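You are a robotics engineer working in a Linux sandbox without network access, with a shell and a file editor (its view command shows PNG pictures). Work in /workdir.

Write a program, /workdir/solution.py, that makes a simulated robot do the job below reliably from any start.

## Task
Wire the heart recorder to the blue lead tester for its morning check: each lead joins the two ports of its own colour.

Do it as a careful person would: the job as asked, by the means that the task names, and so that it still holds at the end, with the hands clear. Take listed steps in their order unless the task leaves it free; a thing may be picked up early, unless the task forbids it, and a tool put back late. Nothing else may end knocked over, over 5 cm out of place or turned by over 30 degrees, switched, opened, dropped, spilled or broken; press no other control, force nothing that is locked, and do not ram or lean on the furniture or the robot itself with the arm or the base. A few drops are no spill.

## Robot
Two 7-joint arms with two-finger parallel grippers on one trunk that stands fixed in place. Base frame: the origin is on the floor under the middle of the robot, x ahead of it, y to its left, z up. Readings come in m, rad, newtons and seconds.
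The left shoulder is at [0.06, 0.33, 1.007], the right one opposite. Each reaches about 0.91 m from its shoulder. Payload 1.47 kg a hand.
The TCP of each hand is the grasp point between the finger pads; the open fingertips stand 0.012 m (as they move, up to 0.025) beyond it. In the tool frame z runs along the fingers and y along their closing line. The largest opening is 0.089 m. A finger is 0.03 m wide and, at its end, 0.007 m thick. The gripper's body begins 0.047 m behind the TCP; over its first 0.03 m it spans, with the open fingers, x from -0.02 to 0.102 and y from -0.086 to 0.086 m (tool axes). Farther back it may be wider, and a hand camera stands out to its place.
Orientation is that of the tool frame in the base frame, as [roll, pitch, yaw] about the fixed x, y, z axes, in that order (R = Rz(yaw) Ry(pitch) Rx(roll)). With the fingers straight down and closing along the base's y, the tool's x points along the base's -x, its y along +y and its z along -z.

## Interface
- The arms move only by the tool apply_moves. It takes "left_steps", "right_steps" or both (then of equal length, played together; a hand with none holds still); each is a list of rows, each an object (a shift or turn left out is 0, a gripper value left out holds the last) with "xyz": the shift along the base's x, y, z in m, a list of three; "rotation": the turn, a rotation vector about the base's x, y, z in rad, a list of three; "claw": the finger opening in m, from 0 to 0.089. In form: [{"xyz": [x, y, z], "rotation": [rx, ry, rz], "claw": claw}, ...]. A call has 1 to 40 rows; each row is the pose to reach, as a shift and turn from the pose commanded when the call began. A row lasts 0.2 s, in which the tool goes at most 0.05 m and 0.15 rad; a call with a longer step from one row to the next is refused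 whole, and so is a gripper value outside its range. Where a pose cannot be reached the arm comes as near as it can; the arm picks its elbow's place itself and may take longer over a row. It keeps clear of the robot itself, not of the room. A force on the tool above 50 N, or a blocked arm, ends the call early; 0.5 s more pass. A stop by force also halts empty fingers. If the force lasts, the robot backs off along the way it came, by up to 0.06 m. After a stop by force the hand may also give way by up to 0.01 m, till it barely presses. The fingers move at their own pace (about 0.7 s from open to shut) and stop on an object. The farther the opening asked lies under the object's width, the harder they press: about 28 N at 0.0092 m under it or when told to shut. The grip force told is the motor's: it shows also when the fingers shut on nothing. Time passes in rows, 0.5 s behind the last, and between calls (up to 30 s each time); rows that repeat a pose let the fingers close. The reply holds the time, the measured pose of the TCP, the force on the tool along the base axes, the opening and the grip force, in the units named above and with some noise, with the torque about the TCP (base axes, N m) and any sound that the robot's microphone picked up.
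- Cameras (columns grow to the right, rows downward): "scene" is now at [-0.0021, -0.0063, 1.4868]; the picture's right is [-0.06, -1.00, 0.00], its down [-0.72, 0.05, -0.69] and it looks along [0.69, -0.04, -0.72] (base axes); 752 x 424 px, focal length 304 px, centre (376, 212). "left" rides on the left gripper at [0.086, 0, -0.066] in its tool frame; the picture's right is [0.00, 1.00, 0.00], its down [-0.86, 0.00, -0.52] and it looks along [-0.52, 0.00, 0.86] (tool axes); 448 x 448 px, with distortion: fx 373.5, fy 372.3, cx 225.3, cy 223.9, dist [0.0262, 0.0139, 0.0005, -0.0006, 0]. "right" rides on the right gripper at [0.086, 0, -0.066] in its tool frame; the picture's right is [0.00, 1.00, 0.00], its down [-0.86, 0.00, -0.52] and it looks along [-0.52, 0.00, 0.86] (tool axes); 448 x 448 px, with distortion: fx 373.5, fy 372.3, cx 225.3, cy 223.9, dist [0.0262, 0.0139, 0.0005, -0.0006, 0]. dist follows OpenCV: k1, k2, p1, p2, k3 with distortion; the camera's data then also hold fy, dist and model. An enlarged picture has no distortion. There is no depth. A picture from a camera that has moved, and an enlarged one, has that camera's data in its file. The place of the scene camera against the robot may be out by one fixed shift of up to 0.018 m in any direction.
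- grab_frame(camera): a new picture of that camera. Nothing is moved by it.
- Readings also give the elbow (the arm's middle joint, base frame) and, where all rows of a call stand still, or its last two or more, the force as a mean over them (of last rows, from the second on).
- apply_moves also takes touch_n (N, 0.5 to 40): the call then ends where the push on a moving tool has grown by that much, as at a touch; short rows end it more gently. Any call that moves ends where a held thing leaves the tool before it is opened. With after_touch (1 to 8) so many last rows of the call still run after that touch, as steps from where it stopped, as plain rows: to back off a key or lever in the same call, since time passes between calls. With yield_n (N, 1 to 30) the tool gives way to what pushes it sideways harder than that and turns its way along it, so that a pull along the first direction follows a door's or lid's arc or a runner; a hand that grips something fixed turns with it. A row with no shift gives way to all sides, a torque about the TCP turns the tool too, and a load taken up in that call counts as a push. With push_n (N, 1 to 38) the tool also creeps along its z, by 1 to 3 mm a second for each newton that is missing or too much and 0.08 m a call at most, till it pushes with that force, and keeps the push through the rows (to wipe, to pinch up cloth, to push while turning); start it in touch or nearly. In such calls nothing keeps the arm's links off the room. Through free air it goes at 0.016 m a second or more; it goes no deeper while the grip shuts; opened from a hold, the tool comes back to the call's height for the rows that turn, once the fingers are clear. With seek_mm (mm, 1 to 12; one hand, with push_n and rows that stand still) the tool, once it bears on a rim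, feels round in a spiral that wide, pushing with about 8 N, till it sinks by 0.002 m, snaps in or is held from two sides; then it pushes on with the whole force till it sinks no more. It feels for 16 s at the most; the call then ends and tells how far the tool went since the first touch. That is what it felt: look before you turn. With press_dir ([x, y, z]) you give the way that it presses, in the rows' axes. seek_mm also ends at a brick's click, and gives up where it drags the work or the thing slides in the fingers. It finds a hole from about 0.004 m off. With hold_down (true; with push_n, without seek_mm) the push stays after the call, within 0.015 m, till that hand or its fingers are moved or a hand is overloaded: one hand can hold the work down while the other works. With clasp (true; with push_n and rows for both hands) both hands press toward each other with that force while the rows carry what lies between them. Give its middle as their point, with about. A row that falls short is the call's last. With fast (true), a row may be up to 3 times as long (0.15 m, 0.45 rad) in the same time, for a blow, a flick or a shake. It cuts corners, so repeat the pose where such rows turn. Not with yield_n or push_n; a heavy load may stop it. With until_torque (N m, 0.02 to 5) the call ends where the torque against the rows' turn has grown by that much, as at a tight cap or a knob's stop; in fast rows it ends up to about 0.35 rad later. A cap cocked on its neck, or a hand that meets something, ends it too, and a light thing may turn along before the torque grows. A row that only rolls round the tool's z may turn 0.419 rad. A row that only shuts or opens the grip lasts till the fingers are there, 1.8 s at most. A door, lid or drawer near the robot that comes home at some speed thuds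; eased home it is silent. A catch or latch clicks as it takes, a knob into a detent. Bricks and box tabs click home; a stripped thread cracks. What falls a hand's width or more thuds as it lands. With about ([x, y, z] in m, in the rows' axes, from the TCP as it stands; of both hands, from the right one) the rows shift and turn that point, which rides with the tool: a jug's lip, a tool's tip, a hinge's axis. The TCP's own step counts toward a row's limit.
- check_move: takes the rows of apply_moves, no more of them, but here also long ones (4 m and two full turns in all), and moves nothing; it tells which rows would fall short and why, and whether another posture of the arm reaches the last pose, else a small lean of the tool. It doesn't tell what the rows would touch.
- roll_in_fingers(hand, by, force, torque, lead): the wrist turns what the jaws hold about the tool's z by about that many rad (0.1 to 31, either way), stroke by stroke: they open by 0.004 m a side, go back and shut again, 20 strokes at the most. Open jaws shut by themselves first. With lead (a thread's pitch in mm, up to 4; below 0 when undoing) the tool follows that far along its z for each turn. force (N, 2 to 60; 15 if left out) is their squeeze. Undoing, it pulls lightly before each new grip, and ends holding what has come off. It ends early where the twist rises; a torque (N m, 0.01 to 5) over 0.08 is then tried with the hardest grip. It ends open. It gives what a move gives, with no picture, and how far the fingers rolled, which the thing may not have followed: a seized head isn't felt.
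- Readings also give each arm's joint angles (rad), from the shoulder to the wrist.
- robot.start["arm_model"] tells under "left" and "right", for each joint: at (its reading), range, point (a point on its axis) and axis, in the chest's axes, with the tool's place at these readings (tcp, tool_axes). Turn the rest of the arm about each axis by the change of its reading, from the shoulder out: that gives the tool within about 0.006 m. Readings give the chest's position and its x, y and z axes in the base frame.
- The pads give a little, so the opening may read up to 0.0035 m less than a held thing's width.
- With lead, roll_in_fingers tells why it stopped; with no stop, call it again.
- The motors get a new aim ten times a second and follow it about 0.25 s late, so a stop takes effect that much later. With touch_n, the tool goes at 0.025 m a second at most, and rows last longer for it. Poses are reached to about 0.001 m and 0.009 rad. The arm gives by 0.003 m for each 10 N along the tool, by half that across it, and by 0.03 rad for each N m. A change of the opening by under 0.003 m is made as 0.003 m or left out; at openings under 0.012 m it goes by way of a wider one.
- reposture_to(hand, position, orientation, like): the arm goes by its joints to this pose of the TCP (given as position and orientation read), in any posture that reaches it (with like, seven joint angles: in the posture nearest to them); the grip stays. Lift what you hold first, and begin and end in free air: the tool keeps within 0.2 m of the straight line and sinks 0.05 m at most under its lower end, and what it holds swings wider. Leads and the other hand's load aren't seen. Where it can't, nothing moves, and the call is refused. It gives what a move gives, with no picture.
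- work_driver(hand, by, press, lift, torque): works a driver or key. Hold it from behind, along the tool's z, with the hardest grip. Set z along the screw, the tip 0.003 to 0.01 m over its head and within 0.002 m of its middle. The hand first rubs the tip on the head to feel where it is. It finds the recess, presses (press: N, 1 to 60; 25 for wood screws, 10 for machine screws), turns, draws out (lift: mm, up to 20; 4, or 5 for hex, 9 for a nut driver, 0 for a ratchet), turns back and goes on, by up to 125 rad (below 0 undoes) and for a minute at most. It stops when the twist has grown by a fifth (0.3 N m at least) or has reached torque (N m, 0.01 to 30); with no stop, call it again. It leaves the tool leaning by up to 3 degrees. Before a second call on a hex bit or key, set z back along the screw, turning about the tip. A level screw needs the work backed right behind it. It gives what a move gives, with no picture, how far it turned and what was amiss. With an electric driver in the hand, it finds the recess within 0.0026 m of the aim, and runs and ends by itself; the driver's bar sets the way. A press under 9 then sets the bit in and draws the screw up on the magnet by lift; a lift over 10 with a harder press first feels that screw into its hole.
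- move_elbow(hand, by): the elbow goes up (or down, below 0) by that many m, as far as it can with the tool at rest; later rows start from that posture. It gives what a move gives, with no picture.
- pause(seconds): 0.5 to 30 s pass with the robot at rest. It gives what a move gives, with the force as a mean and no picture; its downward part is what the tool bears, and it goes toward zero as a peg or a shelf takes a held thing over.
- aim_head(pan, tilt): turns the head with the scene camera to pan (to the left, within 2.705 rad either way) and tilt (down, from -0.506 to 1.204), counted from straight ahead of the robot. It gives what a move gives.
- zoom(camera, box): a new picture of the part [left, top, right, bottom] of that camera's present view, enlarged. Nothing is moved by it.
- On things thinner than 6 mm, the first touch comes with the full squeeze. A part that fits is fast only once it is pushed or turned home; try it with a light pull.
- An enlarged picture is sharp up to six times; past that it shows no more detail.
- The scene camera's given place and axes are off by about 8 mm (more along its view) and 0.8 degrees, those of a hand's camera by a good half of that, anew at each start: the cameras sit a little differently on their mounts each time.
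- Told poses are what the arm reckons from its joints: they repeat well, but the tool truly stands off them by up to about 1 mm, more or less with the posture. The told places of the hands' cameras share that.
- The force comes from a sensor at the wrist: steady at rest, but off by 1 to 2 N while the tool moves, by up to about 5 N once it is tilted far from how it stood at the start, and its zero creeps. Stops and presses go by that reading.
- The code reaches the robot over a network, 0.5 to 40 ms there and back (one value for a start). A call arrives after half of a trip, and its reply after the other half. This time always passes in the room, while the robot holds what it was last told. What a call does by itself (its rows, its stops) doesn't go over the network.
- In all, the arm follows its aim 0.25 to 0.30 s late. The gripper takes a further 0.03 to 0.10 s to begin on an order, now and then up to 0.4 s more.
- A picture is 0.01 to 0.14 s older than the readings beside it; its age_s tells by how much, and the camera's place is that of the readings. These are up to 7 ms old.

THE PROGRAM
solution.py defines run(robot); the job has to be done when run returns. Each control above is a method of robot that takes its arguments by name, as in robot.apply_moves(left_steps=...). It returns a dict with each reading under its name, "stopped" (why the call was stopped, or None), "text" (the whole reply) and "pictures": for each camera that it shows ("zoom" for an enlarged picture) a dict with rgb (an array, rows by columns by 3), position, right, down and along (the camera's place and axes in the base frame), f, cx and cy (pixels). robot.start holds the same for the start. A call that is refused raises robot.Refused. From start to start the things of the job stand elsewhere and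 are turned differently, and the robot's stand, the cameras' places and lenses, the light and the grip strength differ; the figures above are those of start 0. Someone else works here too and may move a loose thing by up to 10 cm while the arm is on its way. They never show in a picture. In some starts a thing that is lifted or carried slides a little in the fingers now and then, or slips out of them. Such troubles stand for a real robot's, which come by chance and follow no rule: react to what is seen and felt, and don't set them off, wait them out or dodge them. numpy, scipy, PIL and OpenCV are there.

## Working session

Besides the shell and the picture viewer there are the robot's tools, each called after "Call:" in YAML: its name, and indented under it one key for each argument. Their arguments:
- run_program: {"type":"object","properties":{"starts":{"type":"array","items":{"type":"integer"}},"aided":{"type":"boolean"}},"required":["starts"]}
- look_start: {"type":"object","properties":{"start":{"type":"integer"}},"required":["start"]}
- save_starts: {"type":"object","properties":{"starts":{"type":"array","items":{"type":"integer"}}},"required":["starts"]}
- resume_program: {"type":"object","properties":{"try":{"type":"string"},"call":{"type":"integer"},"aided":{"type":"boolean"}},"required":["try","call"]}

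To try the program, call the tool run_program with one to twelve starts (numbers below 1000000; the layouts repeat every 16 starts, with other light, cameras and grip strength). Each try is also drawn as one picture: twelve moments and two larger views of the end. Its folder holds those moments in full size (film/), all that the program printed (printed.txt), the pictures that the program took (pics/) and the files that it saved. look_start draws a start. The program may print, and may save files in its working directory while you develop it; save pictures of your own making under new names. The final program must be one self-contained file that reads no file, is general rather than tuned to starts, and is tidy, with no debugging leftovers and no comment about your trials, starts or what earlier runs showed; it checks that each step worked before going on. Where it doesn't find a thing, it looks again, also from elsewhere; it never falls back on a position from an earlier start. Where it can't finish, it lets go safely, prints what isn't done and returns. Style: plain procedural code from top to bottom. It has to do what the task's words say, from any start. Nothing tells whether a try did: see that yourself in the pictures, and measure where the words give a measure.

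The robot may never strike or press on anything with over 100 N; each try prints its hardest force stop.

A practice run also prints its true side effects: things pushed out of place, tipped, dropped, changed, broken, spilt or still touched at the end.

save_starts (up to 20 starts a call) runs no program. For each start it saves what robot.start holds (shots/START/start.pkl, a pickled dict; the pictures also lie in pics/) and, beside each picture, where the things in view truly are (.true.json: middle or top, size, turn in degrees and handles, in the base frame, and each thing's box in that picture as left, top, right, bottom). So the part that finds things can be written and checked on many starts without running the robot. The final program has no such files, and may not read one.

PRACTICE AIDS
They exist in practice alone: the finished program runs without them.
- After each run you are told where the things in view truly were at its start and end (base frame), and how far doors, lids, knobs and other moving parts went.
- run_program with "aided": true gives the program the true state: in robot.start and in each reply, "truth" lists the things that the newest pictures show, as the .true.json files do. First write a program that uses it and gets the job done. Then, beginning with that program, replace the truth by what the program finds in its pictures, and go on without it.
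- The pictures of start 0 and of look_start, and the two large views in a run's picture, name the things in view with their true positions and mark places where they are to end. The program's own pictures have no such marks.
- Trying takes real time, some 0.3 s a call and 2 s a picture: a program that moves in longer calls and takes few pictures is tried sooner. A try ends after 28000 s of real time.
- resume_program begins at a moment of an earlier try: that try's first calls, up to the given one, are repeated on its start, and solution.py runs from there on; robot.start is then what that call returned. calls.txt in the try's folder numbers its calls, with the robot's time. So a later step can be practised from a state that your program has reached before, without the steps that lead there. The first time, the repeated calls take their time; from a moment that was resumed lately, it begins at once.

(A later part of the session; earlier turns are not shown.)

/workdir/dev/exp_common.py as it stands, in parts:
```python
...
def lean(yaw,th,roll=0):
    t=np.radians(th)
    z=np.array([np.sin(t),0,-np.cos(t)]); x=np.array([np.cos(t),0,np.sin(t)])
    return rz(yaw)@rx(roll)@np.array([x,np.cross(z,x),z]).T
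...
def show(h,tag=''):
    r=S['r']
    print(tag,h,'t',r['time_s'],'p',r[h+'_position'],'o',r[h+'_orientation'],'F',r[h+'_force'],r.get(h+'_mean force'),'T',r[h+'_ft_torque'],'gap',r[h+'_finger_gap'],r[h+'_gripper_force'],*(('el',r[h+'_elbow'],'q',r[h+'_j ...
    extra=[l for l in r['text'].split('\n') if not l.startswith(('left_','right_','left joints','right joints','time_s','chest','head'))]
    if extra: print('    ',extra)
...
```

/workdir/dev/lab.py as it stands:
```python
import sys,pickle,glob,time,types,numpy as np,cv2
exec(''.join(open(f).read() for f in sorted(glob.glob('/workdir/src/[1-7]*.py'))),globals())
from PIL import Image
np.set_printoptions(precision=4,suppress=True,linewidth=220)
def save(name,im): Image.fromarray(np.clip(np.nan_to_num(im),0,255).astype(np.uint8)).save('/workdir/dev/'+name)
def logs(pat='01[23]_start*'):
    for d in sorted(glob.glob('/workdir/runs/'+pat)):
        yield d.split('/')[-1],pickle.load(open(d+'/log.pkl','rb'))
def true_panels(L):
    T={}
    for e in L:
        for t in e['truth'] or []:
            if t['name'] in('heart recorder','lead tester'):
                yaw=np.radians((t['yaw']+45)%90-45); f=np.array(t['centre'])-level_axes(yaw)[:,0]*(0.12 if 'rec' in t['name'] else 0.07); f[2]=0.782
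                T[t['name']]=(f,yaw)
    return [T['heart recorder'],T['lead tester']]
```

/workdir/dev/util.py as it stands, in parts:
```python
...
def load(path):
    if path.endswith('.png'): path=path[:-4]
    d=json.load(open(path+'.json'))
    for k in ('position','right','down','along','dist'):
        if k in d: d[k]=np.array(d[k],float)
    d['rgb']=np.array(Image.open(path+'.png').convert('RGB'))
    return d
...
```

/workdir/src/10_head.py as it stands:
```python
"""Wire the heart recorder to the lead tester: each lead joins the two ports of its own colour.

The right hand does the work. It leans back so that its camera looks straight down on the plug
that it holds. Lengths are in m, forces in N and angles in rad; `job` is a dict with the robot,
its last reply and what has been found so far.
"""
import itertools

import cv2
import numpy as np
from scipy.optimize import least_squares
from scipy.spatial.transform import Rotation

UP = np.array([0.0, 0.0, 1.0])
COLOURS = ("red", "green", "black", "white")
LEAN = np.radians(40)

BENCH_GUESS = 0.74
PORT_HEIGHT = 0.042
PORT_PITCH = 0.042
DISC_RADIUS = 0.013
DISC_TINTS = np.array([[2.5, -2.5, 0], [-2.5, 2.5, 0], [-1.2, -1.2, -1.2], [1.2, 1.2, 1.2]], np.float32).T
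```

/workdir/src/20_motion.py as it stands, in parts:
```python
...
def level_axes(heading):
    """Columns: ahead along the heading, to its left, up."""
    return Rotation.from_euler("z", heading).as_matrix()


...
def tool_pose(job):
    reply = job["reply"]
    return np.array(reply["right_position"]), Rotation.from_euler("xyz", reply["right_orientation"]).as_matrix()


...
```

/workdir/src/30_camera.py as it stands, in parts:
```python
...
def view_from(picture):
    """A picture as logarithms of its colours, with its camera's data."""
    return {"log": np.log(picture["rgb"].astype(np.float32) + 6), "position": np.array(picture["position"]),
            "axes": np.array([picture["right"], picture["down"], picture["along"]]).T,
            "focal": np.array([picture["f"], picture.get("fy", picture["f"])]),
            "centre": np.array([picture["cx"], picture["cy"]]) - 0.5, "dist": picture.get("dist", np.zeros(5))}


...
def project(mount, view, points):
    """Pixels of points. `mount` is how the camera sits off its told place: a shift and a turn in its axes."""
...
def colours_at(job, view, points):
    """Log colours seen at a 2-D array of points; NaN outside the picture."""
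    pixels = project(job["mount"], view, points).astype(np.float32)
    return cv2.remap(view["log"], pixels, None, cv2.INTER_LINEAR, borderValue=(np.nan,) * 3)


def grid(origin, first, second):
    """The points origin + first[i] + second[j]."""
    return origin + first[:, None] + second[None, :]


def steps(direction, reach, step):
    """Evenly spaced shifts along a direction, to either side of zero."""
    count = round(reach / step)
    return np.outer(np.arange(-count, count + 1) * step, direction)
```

View /workdir/dev/a.png

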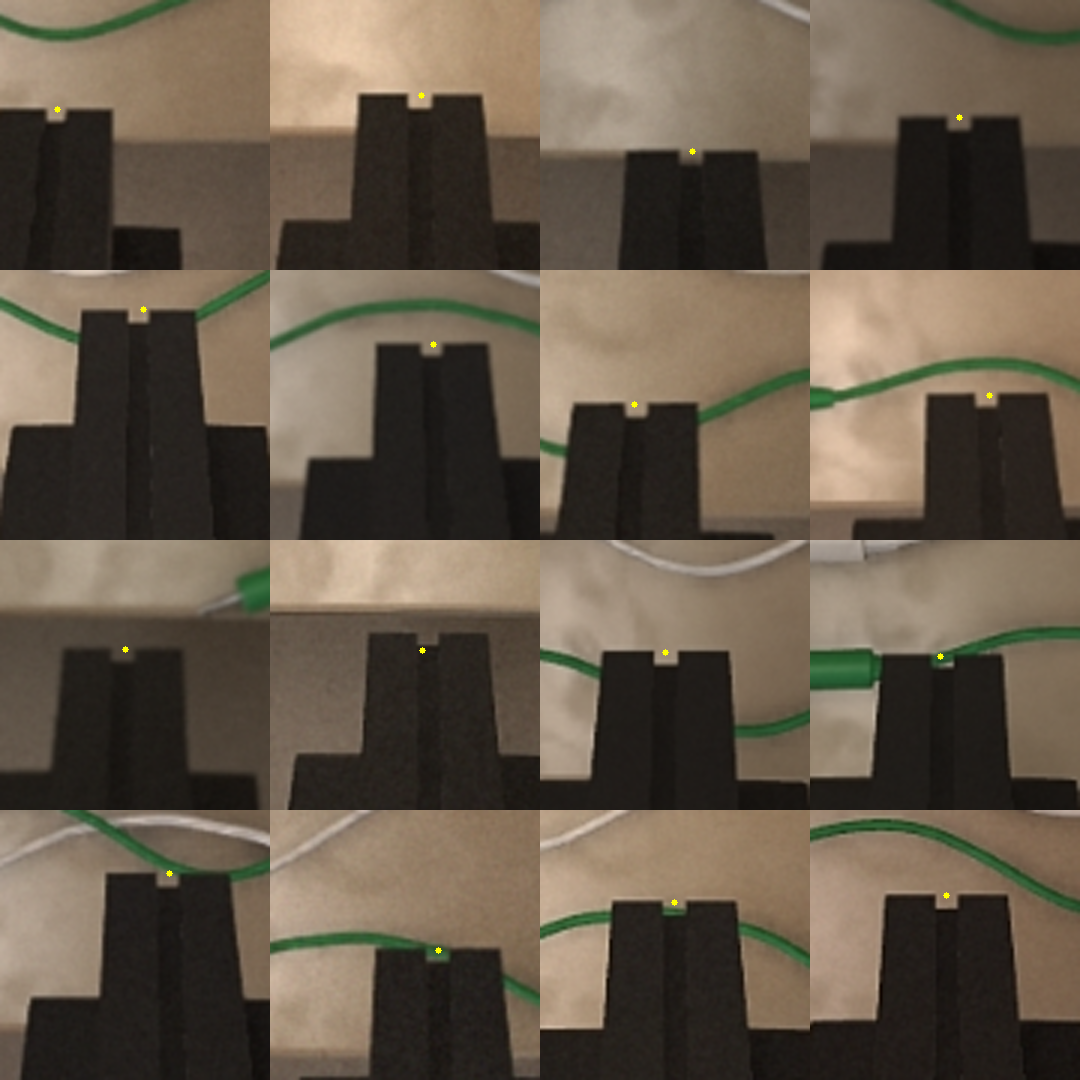

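```bash
cd /workdir; cat > src/50_plugs.py <<'EOF'

# ---------------------------------------------------------------- finding the plugs

def tints(colours, ground):
    """How red, green, black and white the colours are against the ground, each from 0 to 1."""
    red, green, blue = np.moveaxis(np.nan_to_num(colours - ground), -1, 0)
    plain = np.clip(1.4 - 3 * np.abs(red - green), 0, 1)
    shares = [(red - green - 0.1) / 0.5, (green - red - 0.1) / 0.5,
              plain * (-(red + green) / 2 - 0.3) / 0.5, plain * (blue - 0.08) / 0.3]
    return np.clip(np.stack(shares, -1), 0, 1)


def bench_map(job, view, middle, reach, step):
    """The bench from above at the height of a lying plug: its points, their tints and which are seen."""
    points = grid(np.r_[middle[:2], job["bench"] + PLUG_RADIUS], steps([1, 0, 0], reach[0], step), steps([0, 1, 0], reach[1], step))
    colours = colours_at(job, view, points)
    seen = np.isfinite(colours[..., 0])
    colours[~seen] = np.median(colours[seen], axis=0)
    coarse = cv2.resize(colours, None, fx=step / 0.003, fy=step / 0.003, interpolation=cv2.INTER_AREA)
    ground = cv2.medianBlur((coarse * 45).astype(np.uint8), 17).astype(np.float32) / 45
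    shares = tints(colours, cv2.resize(ground, seen.shape[::-1])) * seen[..., None]
    return {"points": points, "shares": shares.astype(np.float32), "seen": seen, "step": step}


def plug_pattern(heading, step):
    """Weights that add up to 1 on a plug's outline, about the middle of its body."""
    ahead, left, _ = level_axes(heading).T
    points = grid(0, steps([1, 0, 0], 0.036, step), steps([0, 1, 0], 0.036, step))
    along, across = points @ ahead, np.abs(points @ left)

    def box(rear, front, inner, outer):
        depth = np.minimum.reduce([along - rear, front - along, outer - across, across - inner])
        inside = np.clip(depth / step + 0.5, 0, 1)
        return inside / inside.sum()

    return (0.6 * box(-0.014, 0.014, 0.002, 0.006) + 0.15 * box(-0.014, 0.014, -1, 0.002)
            + 0.25 * box(-0.026, -0.014, -1, 0.003) - 0.5 * box(-0.020, 0.014, 0.006, 0.010)
            - 0.4 * box(0.014, 0.022, -1, 0.006) - 0.1 * box(-0.026, -0.014, 0.0045, 0.008)).astype(np.float32)


def find_plugs(bench, colours, headings, least=0.4):
    """The plugs on a map of the bench: colour, middle of the body, heading and score."""
    patterns = [plug_pattern(heading, bench["step"]) for heading in headings]
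    plugs = []
    for colour in colours:
        share = bench["shares"][..., COLOURS.index(colour)]
        scores = np.array([cv2.filter2D(share, -1, pattern, borderType=cv2.BORDER_CONSTANT) for pattern in patterns])
        while scores.max() > least:
            turn, i, j = np.unravel_index(scores.argmax(), scores.shape)
            middle = bench["points"][i, j]
            plugs.append({"colour": colour, "middle": middle, "heading": headings[turn], "score": scores.max()})
            scores[:, np.linalg.norm(bench["points"] - middle, axis=-1) < 0.02] = 0
    return plugs

EOF
sed -i 's/^BENCH_GUESS = 0.74/BENCH_GUESS = 0.74\nPLUG_RADIUS = 0.006/' src/10_head.py
cat > dev/t4.py <<'EOF'
from lab import *
ims=[]; TP=[];FP=[]
for name,L in logs():
    x,P=pickle.load(open('/workdir/runs/'+name+'/cal.pkl','rb'))
    job={'mount':x[:6],'bench':x[6]-0.042}
    for k,e in enumerate(L):
        if e['tag']!='survey' or e['reply']['right_finger_gap']<0.05: continue
        v=view_from(e['pic']); t=time.time()
        b=bench_map(job,v,v['position']+[0.09,0,0],(0.15,0.24),0.0015)
        pl=find_plugs(b,COLOURS,np.radians(np.arange(0,360,10)),0.3); t=time.time()-t
        T=[t for t in e['truth'] if 'plug' in t['name']]
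        im=(np.exp(colours_at(job,v,b['points']))-6); im=np.clip(np.nan_to_num(im),0,255).astype(np.uint8)
        s=b['shares']; im2=np.clip(s@np.array([[255,0,0],[0,255,0],[0,0,255],[255,255,255]]),0,255).astype(np.uint8)
        for p in pl:
            c=p['middle']+0.002*level_axes(p['heading'])[:,0]*-1
            d=[np.linalg.norm(c[:2]-t['centre'][:2]) for t in T if p['colour'] in t['name']]
            ij=((p['middle']-b['points'][0,0])[:2]/b['step']).round().astype(int)
            (TP if d and min(d)<0.01 else FP).append((round(float(p['score']),2),name[4:],k,p['colour'],round(min(d+[9])*1000,1),round(np.degrees(p['heading'])),c[:2].round(3).tolist()))
            cv2.arrowedLine(im,(int(ij[1]),int(ij[0])),(int(ij[1]+20*np.sin(p['heading'])),int(ij[0]+20*np.cos(p['heading']))),(255,255,0),1)
        for t in T:
            if not any(p['colour'] in t['name'] and np.linalg.norm(p['middle'][:2]-t['centre'][:2])<0.01 for p in pl):
                px=project(job['mount'],v,np.array(t['centre']))
                if (px>15).all() and (px<433).all(): print('MISS',name,k,t['name'],px.round())
        if k==0: ims.append(np.hstack([im[::-1,::-1],im2[::-1,::-1]]))
print(len(TP),*sorted(TP)[:14],sep='\n'); print('FP',len(FP),*sorted(FP)[::-1][:14],sep='\n')
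print('flipped',[p for p in TP if abs((p[5]%180)-90)>40])
save('a.png',np.vstack([np.hstack(ims[i:i+3]) for i in range(0,15,3)]))
EOF
cd dev; time python3 t4.py
```

```text
MISS 013_start29 2 white plug [152. 254.]
MISS 013_start30 2 white plug [167. 232.]
139
(0.3, 'start17', 0, 'white', np.float64(6.0), 100, [0.583, -0.036])
(0.3, 'start25', 0, 'black', np.float64(5.7), 280, [0.704, -0.49])
(0.32, 'start27', 0, 'red', np.float64(3.7), 280, [0.64, -0.491])
(0.34, 'start20', 2, 'black', np.float64(5.7), 270, [0.636, -0.211])
(0.35, 'start26', 0, 'red', np.float64(8.5), 110, [0.609, -0.057])
(0.35, 'start27', 0, 'green', np.float64(2.9), 280, [0.55, -0.482])
(0.35, 'start27', 0, 'white', np.float64(6.5), 280, [0.592, -0.486])
(0.36, 'start25', 0, 'white', np.float64(4.2), 100, [0.626, -0.047])
(0.39, 'start24', 0, 'red', np.float64(5.0), 100, [0.592, -0.054])
(0.45, 'start20', 2, 'white', np.float64(2.2), 100, [0.533, 0.202])
(0.54, 'start29', 2, 'white', np.float64(9.3), 270, [0.566, 0.072])
(0.55, 'start26', 2, 'white', np.float64(3.3), 90, [0.577, 0.005])
(0.61, 'start22', 0, 'white', np.float64(2.3), 270, [0.583, -0.237])
(0.61, 'start23', 0, 'black', np.float64(4.0), 270, [0.661, -0.371])
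FP
2222
(0.78, 'start26', 0, 'red', np.float64(11.5), 100, [0.613, -0.076])
(0.74, 'start26', 0, 'white', np.float64(109.8), 70, [0.48, -0.384])
(0.74, 'start20', 0, 'black', np.float64(167.6), 0, [0.758, -0.103])
(0.73, 'start19', 0, 'black', np.float64(199.7), 0, [0.728, -0.087])
(0.72, 'start30', 0, 'black', np.float64(203.4), 350, [0.739, -0.085])
(0.71, 'start31', 0, 'white', np.float64(249.0), 80, [0.768, -0.082])
(0.71, 'start19', 0, 'white', np.float64(198.5), 50, [0.717, -0.039])
(0.7, 'start26', 2, 'red', np.float64(178.2), 290, [0.758, -0.165])
(0.7, 'start23', 0, 'black', np.float64(219.5), 0, [0.758, -0.178])
(0.7, 'start17', 0, 'white', np.float64(101.8), 90, [0.494, -0.403])
(0.7, 'start17', 0, 'white', np.float64(101.2), 270, [0.494, -0.426])
(0.69, 'start31', 0, 'black', np.float64(186.0), 350, [0.726, -0.087])
(0.69, 'start30', 0, 'red', np.float64(158.1), 270, [0.77, -0.223])
(0.69, 'start24', 0, 'white', np.float64(10.2), 90, [0.625, -0.07])
flipped []
real	0m18.787s
user	0m18.777s
sys	0m0.180s
```

View /workdir/dev/a.png

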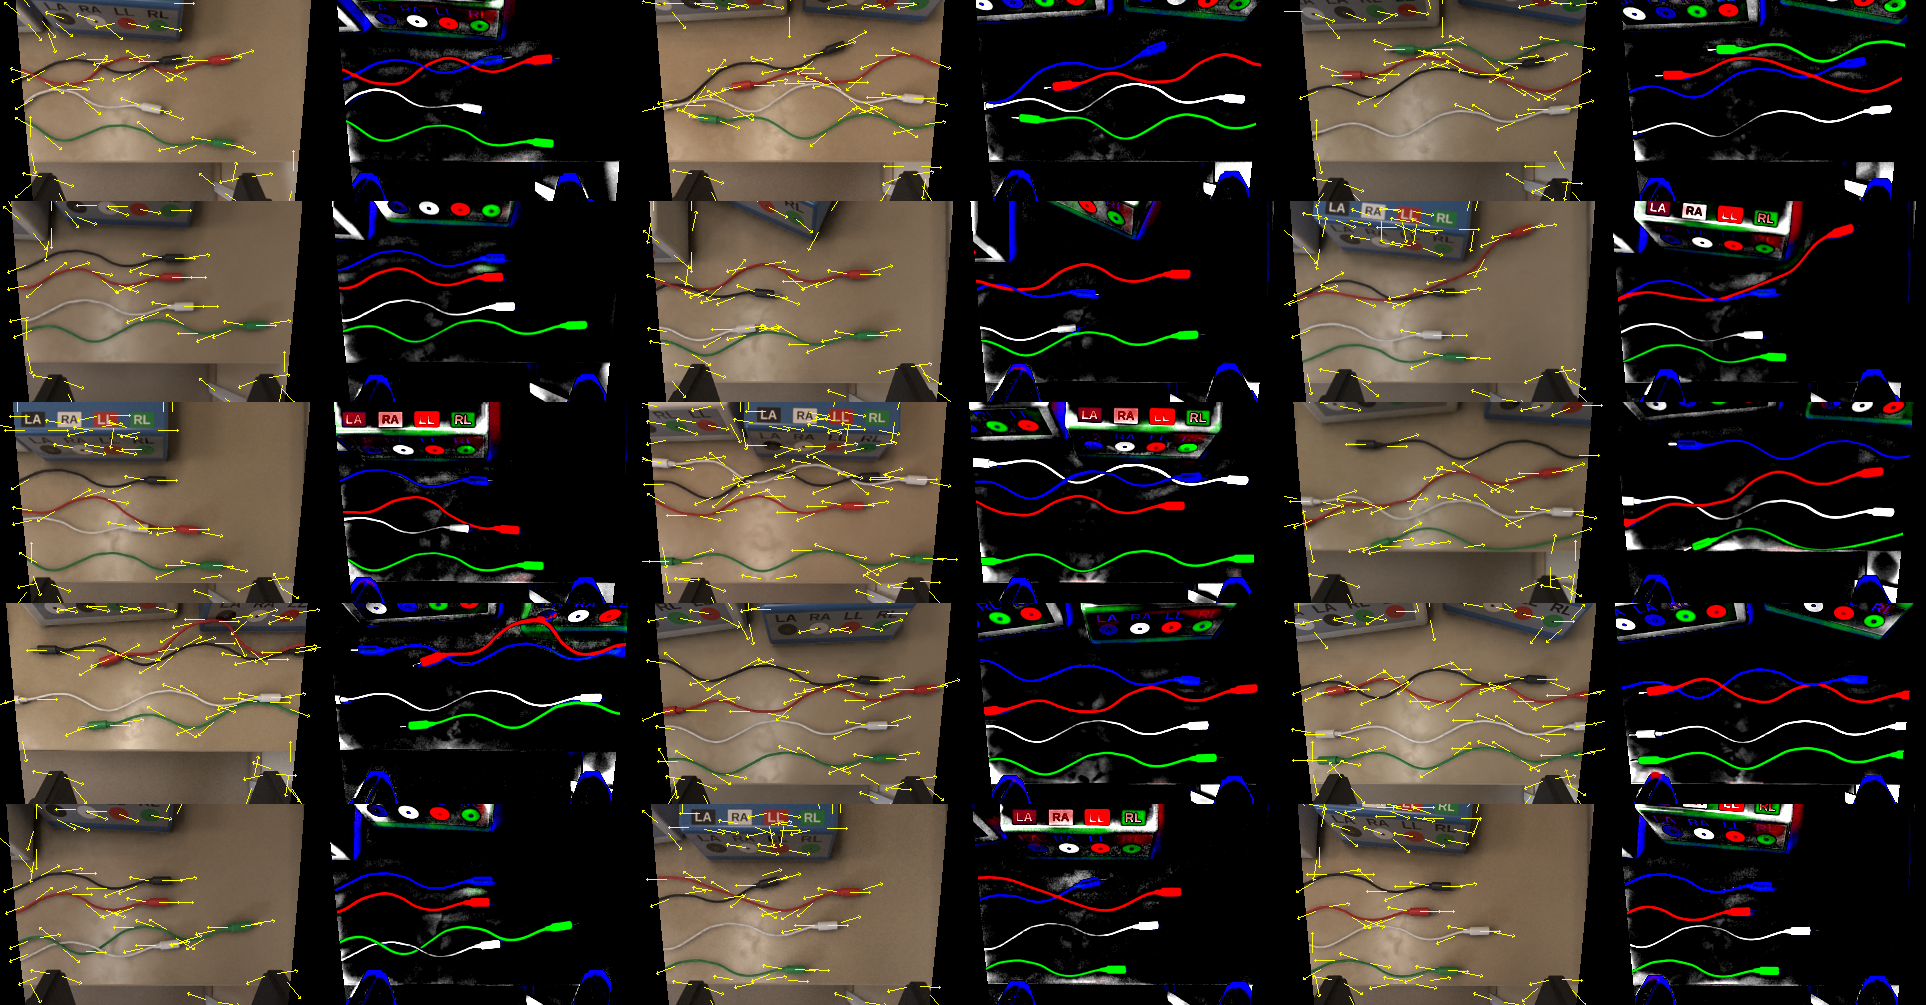

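```bash
cd /workdir/dev; cat > t5.py <<'EOF'
from lab import *
ims=[]
for name,L in logs('013*'):
    for e in L:
        if e['tag']=='plug white plug': ims.append(e['pic']['rgb'][130:400,90:360])
save('a.png',np.vstack([np.hstack(ims[i:i+6]) for i in range(0,24,6)]))
EOF
python3 t5.py
```

```text
(no output)
```

View /workdir/dev/a.png

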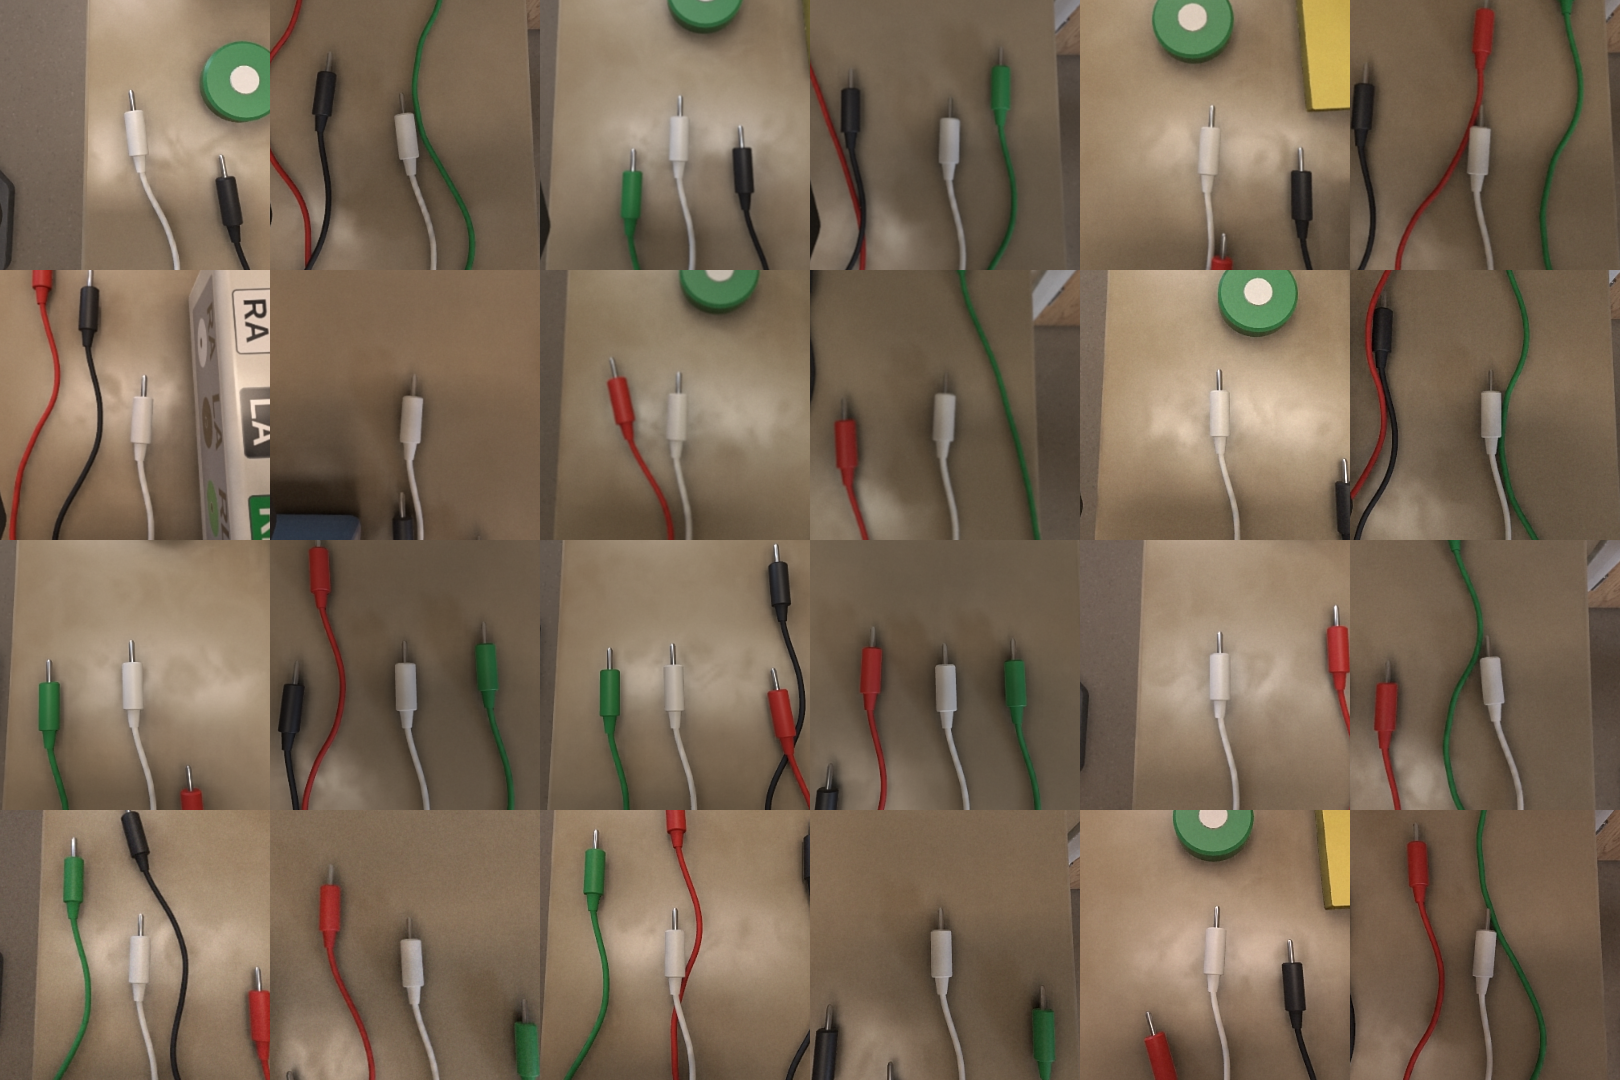

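```bash
cd /workdir; cat > src/10_head.py <<'EOF'
"""Wire the heart recorder to the lead tester: each lead joins the two ports of its own colour.

The right hand does the work. It leans back so that its camera looks straight down on the plug
that it holds. Lengths are in m, forces in N and angles in rad; `job` is a dict with the robot,
its last reply and what has been found so far.
"""
import itertools

import cv2
import numpy as np
from scipy.optimize import least_squares
from scipy.spatial.transform import Rotation

UP = np.array([0.0, 0.0, 1.0])
COLOURS = ("red", "green", "black", "white")
# What tells each colour from its surroundings, as weights on the logarithms of red, green and blue.
TINTS = np.array([[2.5, -2.5, 0], [-2.5, 2.5, 0], [-1.2, -1.2, -1.2], [1.2, 1.2, 1.2]], np.float32).T

# The bench and the two devices. The bench's height is only where the search begins; it is measured.
USUAL_BENCH = 0.74
DEVICE_SIZE = np.array([0.24, 0.21, 0.085])
PORT_HEIGHT = 0.042
PORT_PITCH = 0.042
DISC_RADIUS = 0.013

# A plug, measured along its axis from the middle of its body.
PLUG_RADIUS = 0.006
BODY_END = 0.014
PIN_TIP = 0.028
SEATED_DEPTH = 0.009

# The hand at its lean.
LEAN = np.radians(40)
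FINGER_DROP = 0.0287
GRIP_AHEAD = 0.0054
BODY_AHEAD = 0.014
FINGERTIP = np.array([0.0150, 0, 0.0239])
CAMERA_AHEAD = 0.0235

EOF
python3 - <<'EOF'
s=open('/workdir/src/30_camera.py').read()
s+='''
def outline_scores(job, view, centres, outline, margin):
    """For each place of a grid and each colour, up to 1: how well a patch of that colour has this outline.

    The outline is a list of points from its centre, each with the direction out of the patch.
    """
    total = np.zeros(centres.shape[:2] + (len(COLOURS),), np.float32)
    for point, outward in outline:
        inner, outer = (colours_at(job, view, centres + point + way * margin * outward) for way in (-1, 1))
        total += np.tanh(np.nan_to_num(inner - outer) @ TINTS)
    return total / len(outline)


def fit_outline(job, view, centre, plane, reach, outline, colour):
    """Slide an outline in a plane onto a patch of that colour. Gives its centre and its score."""
    for reach, step, margin in ((reach, 0.001, 0.0018), (0.002, 0.00025, 0.001)):
        centres = grid(centre, steps(plane[0], reach, step), steps(plane[1], reach, step))
        scores = outline_scores(job, view, centres, outline, margin)[..., COLOURS.index(colour)]
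        if scores.max() < 0.05:
            return centre, 0
        near = np.linalg.norm(centres - centres.reshape(-1, 3)[scores.argmax()], axis=-1) < 2 * margin
        weights = np.maximum(scores - 0.85 * scores.max(), 0) * near
        centre = np.tensordot(weights, centres, 2) / weights.sum()
    return centre, scores.max()


def fingertip_sighting(job, view):
    """Where the tips of the shut fingers are, and the pixel at which they show."""
    position, tool = tool_pose(job)
    right, down, _ = view["axes"].T
    outline = [(side * 0.0065 * right + back * down, side * right) for side in (-1, 1) for back in (0.002, 0.003, 0.004)]
    outline += [(side * across * right, -down) for side in (-1, 1) for across in (0.003, 0.004, 0.005)]
    seen, _ = fit_outline(job, view, position + tool @ FINGERTIP, (right, down), 0.016, outline, "black")
    return view, position + tool @ FINGERTIP, project(job["mount"], view, seen)

'''
open('/workdir/src/30_camera.py','w').write(s)
EOF
cat > src/40_panels.py <<'EOF'

# ---------------------------------------------------------------- finding the ports

def disc_outline(heading, count):
    angles = (np.arange(count) + 0.5) * 2 * np.pi / count
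    spokes = [level_axes(heading) @ [0, np.cos(angle), np.sin(angle)] for angle in angles]
    return [(DISC_RADIUS * spoke, spoke) for spoke in spokes]


def port_place(panel, colour):
    return panel["middle"] + level_axes(panel["heading"])[:, 1] * (1.5 - panel["order"].index(colour)) * PORT_PITCH


def search_panels(job, views, middle, reach, headings, orders):
    """Rows of four discs, in one of these orders of colours, around a place: the best first."""
    found = []
    for heading in headings:
        ahead, left, _ = level_axes(heading).T
        centres = grid(middle, steps(ahead, reach[0], 0.0015), steps(-left, reach[1] + 1.5 * PORT_PITCH, PORT_PITCH / 14))
        scores = np.max([outline_scores(job, view, centres, disc_outline(heading, 8), 0.003) for view in views], axis=0)
        width = scores.shape[1] - 3 * 14
        for order in orders:
            rows = np.mean([scores[:, 14 * slot:14 * slot + width, COLOURS.index(colour)]
                            for slot, colour in enumerate(order)], axis=0)
            for _ in range(2):
                i, j = np.unravel_index(rows.argmax(), rows.shape)
                found.append({"score": rows[i, j], "middle": centres[i, j + 21], "heading": heading, "order": order})
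                rows[:, max(0, j - 50):j + 50] = -1
    return sorted(found, key=lambda panel: -panel["score"])


def disc_sightings(job, view, panel):
    """The pixel of each of the panel's discs that shows clearly, by its colour."""
    plane = (UP, level_axes(panel["heading"])[:, 1])
    outline = disc_outline(panel["heading"], 32)
    fits = {colour: fit_outline(job, view, port_place(panel, colour), plane, 0.009, outline, colour) for colour in COLOURS}
    return {colour: project(job["mount"], view, centre) for colour, (centre, score) in fits.items() if score > 0.3}


def moved_panel(panel, change):
    return dict(panel, middle=panel["middle"] + [change[0], change[1], 0], heading=panel["heading"] + change[2])


def calibrate(job, views, fingertips):
    """Fit the camera's mount, the ports' height and both panels to all that the views show."""
    discs = [(view, number, colour, pixel) for view in views for number, panel in enumerate(job["panels"])
             for colour, pixel in disc_sightings(job, view, panel).items()]

    def misfit(unknown):
        mount, rise = unknown[:6], unknown[6] * UP
        panels = [moved_panel(panel, change) for panel, change in zip(job["panels"], unknown[7:].reshape(-1, 3))]
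        errors = [project(mount, view, port_place(panels[number], colour) + rise) - pixel
                  for view, number, colour, pixel in discs]
        errors += [3 * (project(mount, view, place) - pixel) for view, place, pixel in fingertips]
        return np.concatenate(errors + [mount[:3] / 0.004, mount[3:] / 0.008])

    unknown = least_squares(misfit, np.r_[job["mount"], np.zeros(7)], loss="soft_l1", x_scale=0.001).x
    job["mount"] = unknown[:6]
    job["bench"] += unknown[6]
    for panel, change in zip(job["panels"], unknown[7:].reshape(-1, 3)):
        panel.update(moved_panel(panel, change))
        panel["middle"][2] += unknown[6]


def refit_panel(job, view, panel, colour=None):
    """Follow a small shift of the panel, minding one port above all. Tells the colours of the discs seen."""
    discs = disc_sightings(job, view, panel)

    def misfit(change):
        errors = [(project(job["mount"], view, port_place(moved_panel(panel, change), name)) - pixel)
                  * (5 if name == colour else 0.5) for name, pixel in discs.items()]
        return np.concatenate(errors + [change / [0.02, 0.02, 0.01]])

    panel.update(moved_panel(panel, least_squares(misfit, np.zeros(3), loss="soft_l1", x_scale=0.001).x))
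    return list(discs)

EOF
cat > src/50_plugs.py <<'EOF'

# ---------------------------------------------------------------- finding the plugs

def obstacles(job):
    """The devices and the plugs in their ports, each as an origin, level axes and a box in them."""
    boxes = []
    for panel in job["panels"]:
        axes = level_axes(panel["heading"])
        low = np.array([0, -DEVICE_SIZE[1] / 2, -PORT_HEIGHT])
        boxes.append((panel["middle"], axes, low, low + DEVICE_SIZE))
        for colour in panel["plugged"]:
            boxes.append((port_place(panel, colour), axes, np.array([-0.05, -0.007, -0.007]), np.array([0, 0.007, 0.007])))
    return boxes


def bench_map(job, view, middle, reach, step):
    """The bench from above, at the height of a lying plug: how much of each lead's colour it shows where."""
    origin = np.r_[middle[:2], job["bench"] + PLUG_RADIUS]
    points = grid(origin, steps([1, 0, 0], reach[0], step), steps([0, 1, 0], reach[1], step))
    colours = colours_at(job, view, points)
    pixels = project(job["mount"], view, points)
    behind_fingers = (pixels[..., 1] > 250) & (np.abs(pixels[..., 0] - view["centre"][0]) > 105)
    hidden = (behind_fingers | np.isnan(colours[..., 0])).astype(np.uint8)
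    for place, axes, low, high in obstacles(job):
        corners = place + np.array(list(itertools.product(*zip(low, high)))) @ axes.T
        outline = cv2.convexHull(project(job["mount"], view, corners).astype(np.int32))
        shape = cv2.fillConvexPoly(np.zeros(view["log"].shape[:2], np.uint8), outline, 1)
        hidden |= cv2.remap(shape, pixels.astype(np.float32), None, cv2.INTER_NEAREST)
    seen = hidden == 0
    colours[~seen] = np.median(colours[seen], axis=0) if seen.any() else 0
    coarse = cv2.resize(colours, None, fx=step / 0.003, fy=step / 0.003, interpolation=cv2.INTER_AREA)
    ground = cv2.resize(cv2.medianBlur((coarse * 45).astype(np.uint8), 17) / np.float32(45), seen.shape[::-1])
    red, green, blue = np.moveaxis(colours - ground, -1, 0)
    plain = np.clip(1.4 - 3 * np.abs(red - green), 0, 1)
    shares = [(red - green - 0.1) / 0.5, (green - red - 0.1) / 0.5,
              plain * (-(red + green) / 2 - 0.3) / 0.5, plain * (blue - 0.08) / 0.3]
    shares = np.clip(np.stack(shares, -1), 0, 1) * seen[..., None]
    return {"view": view, "points": points, "shares": shares.astype(np.float32), "seen": seen, "step": step}


def plug_pattern(heading, step):
    """Weights about the middle of a plug's body that add up to 1 over the plug and to 0 over a wide patch."""
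    ahead, left, _ = level_axes(heading).T
    points = grid(0, steps([1, 0, 0], 0.033, step), steps([0, 1, 0], 0.033, step))
    along, across = points @ ahead, np.abs(points @ left)

    def box(rear, front, inner, outer):
        depth = np.minimum.reduce([along - rear, front - along, outer - across, across - inner])
        inside = np.clip(depth / step + 0.5, 0, 1)
        return inside / inside.sum()

    body = 0.8 * box(-BODY_END, BODY_END, 0.003, PLUG_RADIUS) + 0.2 * box(-0.028, -BODY_END, -1, 0.003)
    around = 0.6 * box(-0.020, BODY_END, 0.007, 0.011) + 0.4 * box(BODY_END, 0.022, -1, PLUG_RADIUS)
    return (body - around).astype(np.float32)


def plug_outline(heading):
    """The sides and the front of the body, and the sides of the cone behind it."""
    ahead, left, _ = level_axes(heading).T
    sides = [(along, PLUG_RADIUS) for along in (-0.012, -0.006, 0, 0.006, 0.012)] + [(-0.017, 0.0038), (-0.022, 0.0028)]
    outline = [(along * ahead + way * across * left, way * left) for along, across in sides for way in (-1, 1)]
    return outline + [(BODY_END * ahead + across * left, ahead) for across in (-0.0045, -0.0035, 0.0035, 0.0045)]


def fit_plug(job, view, plug):
    """Set a plug's place and heading by its outline; its score becomes the mean of both tests."""
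    fits = []
    for heading in plug["heading"] + np.radians(np.arange(-8, 9, 4)):
        plane = level_axes(heading).T[:2]
        middle, score = fit_outline(job, view, plug["middle"], plane, 0.004, plug_outline(heading), plug["colour"])
        fits.append((score, heading, middle))
    score, heading, middle = max(fits, key=lambda fit: fit[0])
    return dict(plug, middle=middle, heading=heading, score=(plug["score"] + score) / 2, parts=(plug["score"], score))


def find_plugs(job, bench, colours):
    """The plugs on a map of the bench: colour, middle of the body, heading of the pin and score."""
    headings = np.radians(np.arange(-180, 180, 10))
    patterns = [plug_pattern(heading, bench["step"]) for heading in headings]
    plugs = []
    for colour in colours:
        share = bench["shares"][..., COLOURS.index(colour)]
        scores = np.array([cv2.filter2D(share, -1, pattern, borderType=cv2.BORDER_CONSTANT) for pattern in patterns])
        for _ in range(5):
            turn, i, j = np.unravel_index(scores.argmax(), scores.shape)
            if scores.max() < 0.2:
                break
            middle = bench["points"][i, j]
            plug = {"colour": colour, "middle": middle, "heading": headings[turn], "score": scores.max()}
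            plugs.append(fit_plug(job, bench["view"], plug))
            scores[:, np.linalg.norm(bench["points"] - middle, axis=-1) < 0.025] = 0
    return [plug for plug in plugs if plug["score"] > 0.3]

EOF
cat > dev/t3.py <<'EOF'
from lab import *
for name,L in logs():
    job={'mount':np.zeros(6),'bench':0.74}
    E=[e for e in L if e['tag']=='survey' or e['tag'].startswith('panel')]
    V=[view_from(e['pic']) for e in E]
    job['reply']=E[1]['reply']; F=[fingertip_sighting(job,V[1])]
    TP=true_panels(L)
    P=search_panels(job,V,np.array([0.72,-0.18,0.782]),(0.12,0.3),np.radians(np.arange(-28,17,4)),[('white','black','green','red'),('black','white','red','green')])
    P=[P[0],next(p for p in P if abs(p['middle'][1]-P[0]['middle'][1])>0.16)]
    P.sort(key=lambda p:-p['middle'][1]); job['panels']=P
    for p in P: p['plugged']=[]
    calibrate(job,V,F); x=job['mount']
    out=[]
    for e in L:
        if e['tag'].startswith('port'):
            w=e['tag'].split(); pn=dict(P[0 if 'rec' in e['tag'] else 1]); col=pn['order'][int(round(1.5-float(w[-2])/0.042))]
            v=view_from(e['pic']); a=port_place(pn,col)
            c,sc=fit_outline(job,v,a,(UP,level_axes(pn['heading'])[:,1]),0.009,disc_outline(pn['heading'],32),col)
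            out.append('%s%.1f:%+.1f,%+.1f'%(col[0],sc,*(1000*(c-a)[1:])))
    print(name[4:],'mount',(x[:3]*1000).round(1),np.degrees(x[3:6]).round(2),'z %.4f'%job['bench'],*[(1000*(P[k]['middle']-TP[k][0])[:2]).round(1).tolist() for k in range(2)]); print('     ',*out)
    job.pop('reply'); pickle.dump(job,open('/workdir/runs/'+name+'/cal.pkl','wb'))
EOF
cat > dev/t4.py <<'EOF'
from lab import *
mode=sys.argv[1]
TP=[];FP=[];E=[]
for name,L in logs():
    job=pickle.load(open('/workdir/runs/'+name+'/cal.pkl','rb'))
    allT={(t['name'],tuple(t['centre'])):t for e in L for t in e['truth'] if 'plug' in t['name']}.values()
    for k,e in enumerate(L):
        if not e['tag'].startswith(mode) or e['reply']['right_finger_gap']<0.05: continue
        v=view_from(e['pic']); t=time.time()
        b=bench_map(job,v,v['position']+[0.09,0,0],(0.15,0.24),0.0015) if mode=='survey' else bench_map(job,v,v['position'],(0.09,0.09),0.001)
        pl=find_plugs(job,b,COLOURS); t=time.time()-t
        for p in pl:
            c=p['middle']+0.002*level_axes(p['heading'])[:,0]
            T=[t for t in allT if p['colour'] in t['name']]
            d=[np.linalg.norm(c[:2]-t['centre'][:2]) for t in T]
            ok=d and min(d)<0.012
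            if ok:
                t=T[np.argmin(d)]; err=(c-t['centre'])@level_axes(p['heading'])
                if p['score']>0.55: E.append((err[0]*1000,err[1]*1000,(np.degrees(p['heading'])-90-t['yaw']+90)%180-90,COLOURS.index(p['colour']),np.sign(np.sin(p['heading']))))
            (TP if ok else FP).append((round(float(p['score']),2),np.round(p['parts'],2).tolist(),name[4:],k,p['colour'],round(float(min(d+[9])*1000),1),round(np.degrees(p['heading'])),c[:2].round(3).tolist(),project(job['mount'],v,c).round().tolist()))
        for t in allT:
            if not any(p['colour'] in t['name'] and np.linalg.norm(p['middle'][:2]-t['centre'][:2])<0.012 for p in pl):
                ij=((np.array(t['centre'])-b['points'][0,0])[:2]/b['step']).round().astype(int); m=int(0.02/b['step'])
                if (ij>m).all() and (ij<np.array(b['seen'].shape)-m).all() and b['seen'][ij[0]-m//2:ij[0]+m//2,ij[1]-m:ij[1]+m].all(): print('MISS',name,k,t['name'])
print(len(TP),*sorted(TP)[:10],sep='\n'); print('FP',len(FP),*sorted(FP)[::-1][:12],sep='\n')
E=np.array(E)
for c in range(4):
  for s in (1,-1):
    e=E[(E[:,3]==c)&(E[:,4]==s)]; print(COLOURS[c],s,len(e),e[:,:2].mean(0).round(1),e[:,:2].std(0).round(1),np.abs(e[:,:2]).max(0).round(1),np.median(np.abs(e[:,2])).round(1))
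EOF
cd dev; python3 t3.py; time python3 t4.py survey
```

```text
start16 mount [ 8.8 -2.7  0.6] [-0.19 -0.18  0.  ] z 0.7334 [-0.4, 2.4] [0.2, 2.9]
      w0.9:+0.0,+0.9 g0.8:-0.5,+0.9 r1.0:+0.3,-0.2 b1.0:-0.0,+0.3 r0.9:+0.1,-0.0 g0.8:-0.4,+1.3
start17 mount [-0.8 -0.3 -0.1] [ 0.09 -0.45 -0.09] z 0.7419 [0.5, -0.4] [0.7, 0.1]
      w0.9:-0.3,-1.0 g0.8:-1.0,+0.5 r1.0:-0.0,+0.2 b1.0:-0.2,-0.6 r1.0:-0.2,+0.0 g0.9:-0.7,+0.3
start18 mount [-2.1 -5.9  0.5] [ 0.24 -0.07 -0.49] z 0.7468 [0.8, 0.6] [1.1, 1.1]
      w0.9:-0.2,+1.4 g0.8:-0.1,+1.3 r1.0:-0.2,+1.0 b1.0:-0.0,+0.8 r1.0:-0.2,+0.6 g0.9:+0.1,+0.2
start19 mount [-1.  -2.3  0.3] [ 0.25 -0.44  0.25] z 0.7404 [1.1, -0.8] [0.4, 0.4]
      w0.9:-0.3,-0.5 g0.9:-0.2,+0.2 r1.0:-0.5,+0.5 b1.0:-0.3,+0.1 r1.0:-0.4,+0.5 g0.8:-0.3,+0.9
start20 mount [-0.3  4.8 -0.7] [-0.44 -0.05  0.15] z 0.7334 [0.1, 1.3] [0.9, 0.1]
      w0.9:-0.3,+2.2 b1.0:-0.6,+1.7 g0.8:-0.8,+2.2 r1.0:-0.2,+1.4 b1.0:+0.0,+1.5 w0.9:-0.2,+1.5 r1.0:-0.2,+1.2 g0.9:-0.2,+0.7
start21 mount [-3.1  1.3 -0.2] [-0.46 -0.04  0.17] z 0.7317 [1.3, 1.6] [0.7, 0.8]
      w0.9:-0.8,+1.2 b1.0:-0.7,+1.4 g0.8:-0.9,+1.5 r1.0:-0.8,+0.7 b1.0:-0.1,+0.7 w0.9:-0.5,+1.1 r0.9:-0.3,+0.9 g0.8:-0.1,+0.7
start22 mount [ 4.9 -3.8  0.5] [ 0.19 -0.26  0.07] z 0.7436 [1.8, -1.5] [0.9, -0.6]
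      w0.9:-0.7,-0.5 b1.0:-0.4,-0.2 g0.8:-1.0,-0.9 r1.0:-1.0,-0.4 b1.0:+0.3,-1.1 w0.9:-1.6,+0.1 r0.9:-1.6,-1.4 g0.8:-1.5,-0.2
start23 mount [-4.5 -4.   0.6] [-0.28 -0.15  0.47] z 0.7397 [0.9, 1.2] [0.9, 1.6]
      w0.9:-0.8,-0.1 b1.0:-0.7,-0.9 g0.7:-0.5,-0.5 r1.0:-0.7,-0.9 b1.0:-0.4,+0.6 w0.9:-0.8,+0.6 r0.9:-1.3,+0.3 g0.8:-0.7,+0.5
start24 mount [ 2.  -1.1  0.2] [-0.11 -0.4  -0.18] z 0.7402 [1.2, 0.2] [1.8, -0.3]
      w0.9:+0.3,+0.2 b1.0:-0.2,+0.8 g0.6:-0.2,+1.1 r0.9:-0.6,+0.8 b1.0:+0.5,-0.1 w0.9:-0.3,+0.5 r0.9:+0.0,+1.7 g0.8:-0.3,+0.8
start25 mount [-1.7 -0.1  0.1] [ 0.01 -0.21 -0.01] z 0.7380 [0.5, -2.4] [-0.2, -1.6]
      w0.9:+1.0,-0.8 b1.0:+0.2,+0.1 g0.7:+0.4,+0.4 r0.9:+0.5,-0.7 b0.9:+0.3,+0.2 w0.9:+0.1,-0.0 r0.9:-0.0,+0.2 g0.9:+0.4,+0.2
start26 mount [ 1.5 -1.8  0.3] [ 0.21 -0.37 -0.04] z 0.7444 [0.3, -0.4] [0.4, -0.4]
      w0.9:-0.5,-0.8 b1.0:-1.0,+0.1 g0.8:-0.6,-0.7 r1.0:-0.8,-0.9 b1.0:+0.7,-0.8 w0.9:-0.3,-0.2 r0.9:-0.1,-0.4 g0.8:-0.2,-0.3
start27 mount [ 0.4 -0.3 -0.2] [0.69 0.31 0.15] z 0.7390 [-0.1, -1.6] [0.6, -2.0]
      w0.9:+1.3,-1.6 b1.0:+0.7,-1.3 g0.7:+1.1,-1.4 r0.9:+1.2,-2.1 b1.0:+1.2,-2.4 w0.9:+0.4,-2.6 r0.9:+0.8,-2.5 g0.8:+0.9,-3.1
start28 mount [-2.7  2.8 -0.2] [-0.09 -0.09 -0.46] z 0.7421 [0.8, 0.6] [0.3, -0.0]
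      w0.9:-0.3,+0.7 b1.0:-0.4,+0.9 g0.8:-0.5,+1.0 r1.0:-0.3,+1.0 b1.0:-0.1,+0.4 w0.9:-0.3,+0.6 r1.0:-0.7,+1.3 g0.8:-0.8,+0.3
start29 mount [-2.7 -4.2  0.4] [0.2  0.01 0.13] z 0.7443 [2.1, -1.8] [0.5, -0.7]
      w0.9:+2.0,-1.9 b1.0:+0.8,-1.6 g0.7:+0.7,-0.5 r1.0:+1.3,-1.6 b1.0:+1.0,-1.1 w0.9:+0.2,-1.1 r0.9:+0.9,-0.7 g0.7:+0.7,-0.3
start30 mount [-1.2  0.4 -0.1] [-0.21  0.44  0.04] z 0.7433 [1.1, 1.5] [1.2, 0.7]
      w0.9:-0.2,+0.2 b1.0:-0.2,+0.3 g0.8:-0.6,-0.2 r1.0:+0.1,-0.4 b1.0:+0.6,-0.8 w0.9:-0.6,+0.4 r0.9:-0.4,+0.6 g0.8:-0.6,-0.3
start31 mount [-0.9  1.2  0. ] [0.02 0.51 0.01] z 0.7408 [0.6, -1.1] [1.1, -1.3]
      w0.9:-0.1,+0.2 b1.0:-0.0,+0.4 g0.8:-0.1,+0.5 r1.0:+0.1,+0.4 b1.0:+0.8,+0.6 w0.9:-0.1,+0.3 r0.9:+0.1,+1.2 g0.8:+0.4,+1.1
MISS 013_start30 2 white plug
122
(0.35, [0.3199999928474426, 0.3799999952316284], 'start24', 2, 'green', 11.1, -72, [0.566, -0.183], [433.0, 250.0])
(0.51, [0.5699999928474426, 0.4399999976158142], 'start27', 0, 'white', 5.2, -88, [0.59, -0.475], [441.0, 227.0])
(0.57, [0.6299999952316284, 0.5199999809265137], 'start24', 0, 'white', 2.9, 86, [0.626, -0.062], [6.0, 186.0])
(0.59, [0.44999998807907104, 0.7200000286102295], 'start26', 2, 'white', 0.4, 94, [0.577, 0.008], [228.0, 236.0])
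(0.63, [0.5, 0.75], 'start20', 0, 'white', 1.6, -84, [0.583, -0.188], [139.0, 222.0])
(0.63, [0.5199999809265137, 0.7400000095367432], 'start22', 0, 'white', 1.6, -92, [0.584, -0.24], [189.0, 233.0])
(0.63, [0.7200000286102295, 0.5400000214576721], 'start25', 2, 'red', 6.1, -66, [0.688, -0.196], [437.0, 124.0])
(0.71, [0.6299999952316284, 0.800000011920929], 'start31', 0, 'white', 0.7, -94, [0.574, -0.239], [189.0, 236.0])
(0.71, [0.7799999713897705, 0.6399999856948853], 'start26', 0, 'red', 6.6, 96, [0.612, -0.071], [12.0, 201.0])
(0.72, [0.6200000047683716, 0.8100000023841858], 'start24', 0, 'green', 1.5, 110, [0.56, -0.174], [121.0, 254.0])
FP
484
(0.69, [0.6600000262260437, 0.7300000190734863], 'start30', 0, 'black', 199.0, -6, [0.726, -0.084], [33.0, 83.0])
(0.67, [0.6899999976158142, 0.6499999761581421], 'start28', 0, 'black', 204.6, -6, [0.735, -0.085], [44.0, 74.0])
(0.63, [0.7400000095367432, 0.5099999904632568], 'start26', 2, 'black', 216.5, -184, [0.582, 0.211], [9.0, 230.0])
(0.63, [0.5799999833106995, 0.6800000071525574], 'start28', 0, 'black', 195.2, -176, [0.704, -0.084], [42.0, 104.0])
(0.63, [0.5799999833106995, 0.6700000166893005], 'start20', 0, 'black', 129.2, -176, [0.699, -0.105], [60.0, 108.0])
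(0.62, [0.699999988079071, 0.5299999713897705], 'start25', 2, 'black', 322.4, 4, [0.657, 0.221], [10.0, 152.0])
(0.62, [0.6200000047683716, 0.6200000047683716], 'start25', 0, 'black', 14.4, -80, [0.699, -0.473], [434.0, 115.0])
(0.62, [0.5400000214576721, 0.6899999976158142], 'start31', 0, 'black', 181.5, -180, [0.702, -0.085], [32.0, 107.0])
(0.61, [0.5699999928474426, 0.6399999856948853], 'start20', 0, 'black', 170.8, -4, [0.763, -0.105], [63.0, 48.0])
(0.59, [0.6000000238418579, 0.5799999833106995], 'start18', 0, 'black', 162.7, -4, [0.735, -0.248], [224.0, 50.0])
(0.59, [0.5799999833106995, 0.6000000238418579], 'start17', 0, 'black', 30.9, 104, [0.662, -0.272], [250.0, 115.0])
(0.59, [0.5199999809265137, 0.6499999761581421], 'start19', 0, 'black', 191.5, -180, [0.699, -0.087], [60.0, 82.0])
red 1 20 [ 0.  -0.8] [1.8 0.6] [6.6 1.9] 5.0
red -1 13 [0.7 0.9] [1.8 0.7] [6.1 1.8] 6.0
green 1 15 [ 0.  -0.8] [0.9 0.5] [2.1 1.6] 6.0
green -1 9 [0.1 1. ] [1.  0.4] [2.4 1.6] 5.0
black 1 17 [ 0.7 -0.7] [1.1 0.8] [2.6 1.7] 5.0
black -1 14 [0.2 1. ] [0.9 0.6] [1.6 2.3] 5.5
white 1 16 [ 0.7 -0.9] [1.6 0.8] [4.1 2.2] 5.5
white -1 16 [0.3 0.8] [1.2 0.5] [2.4 1.7] 5.5
real	0m26.001s
user	0m26.019s
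sys	0m0.152s
```

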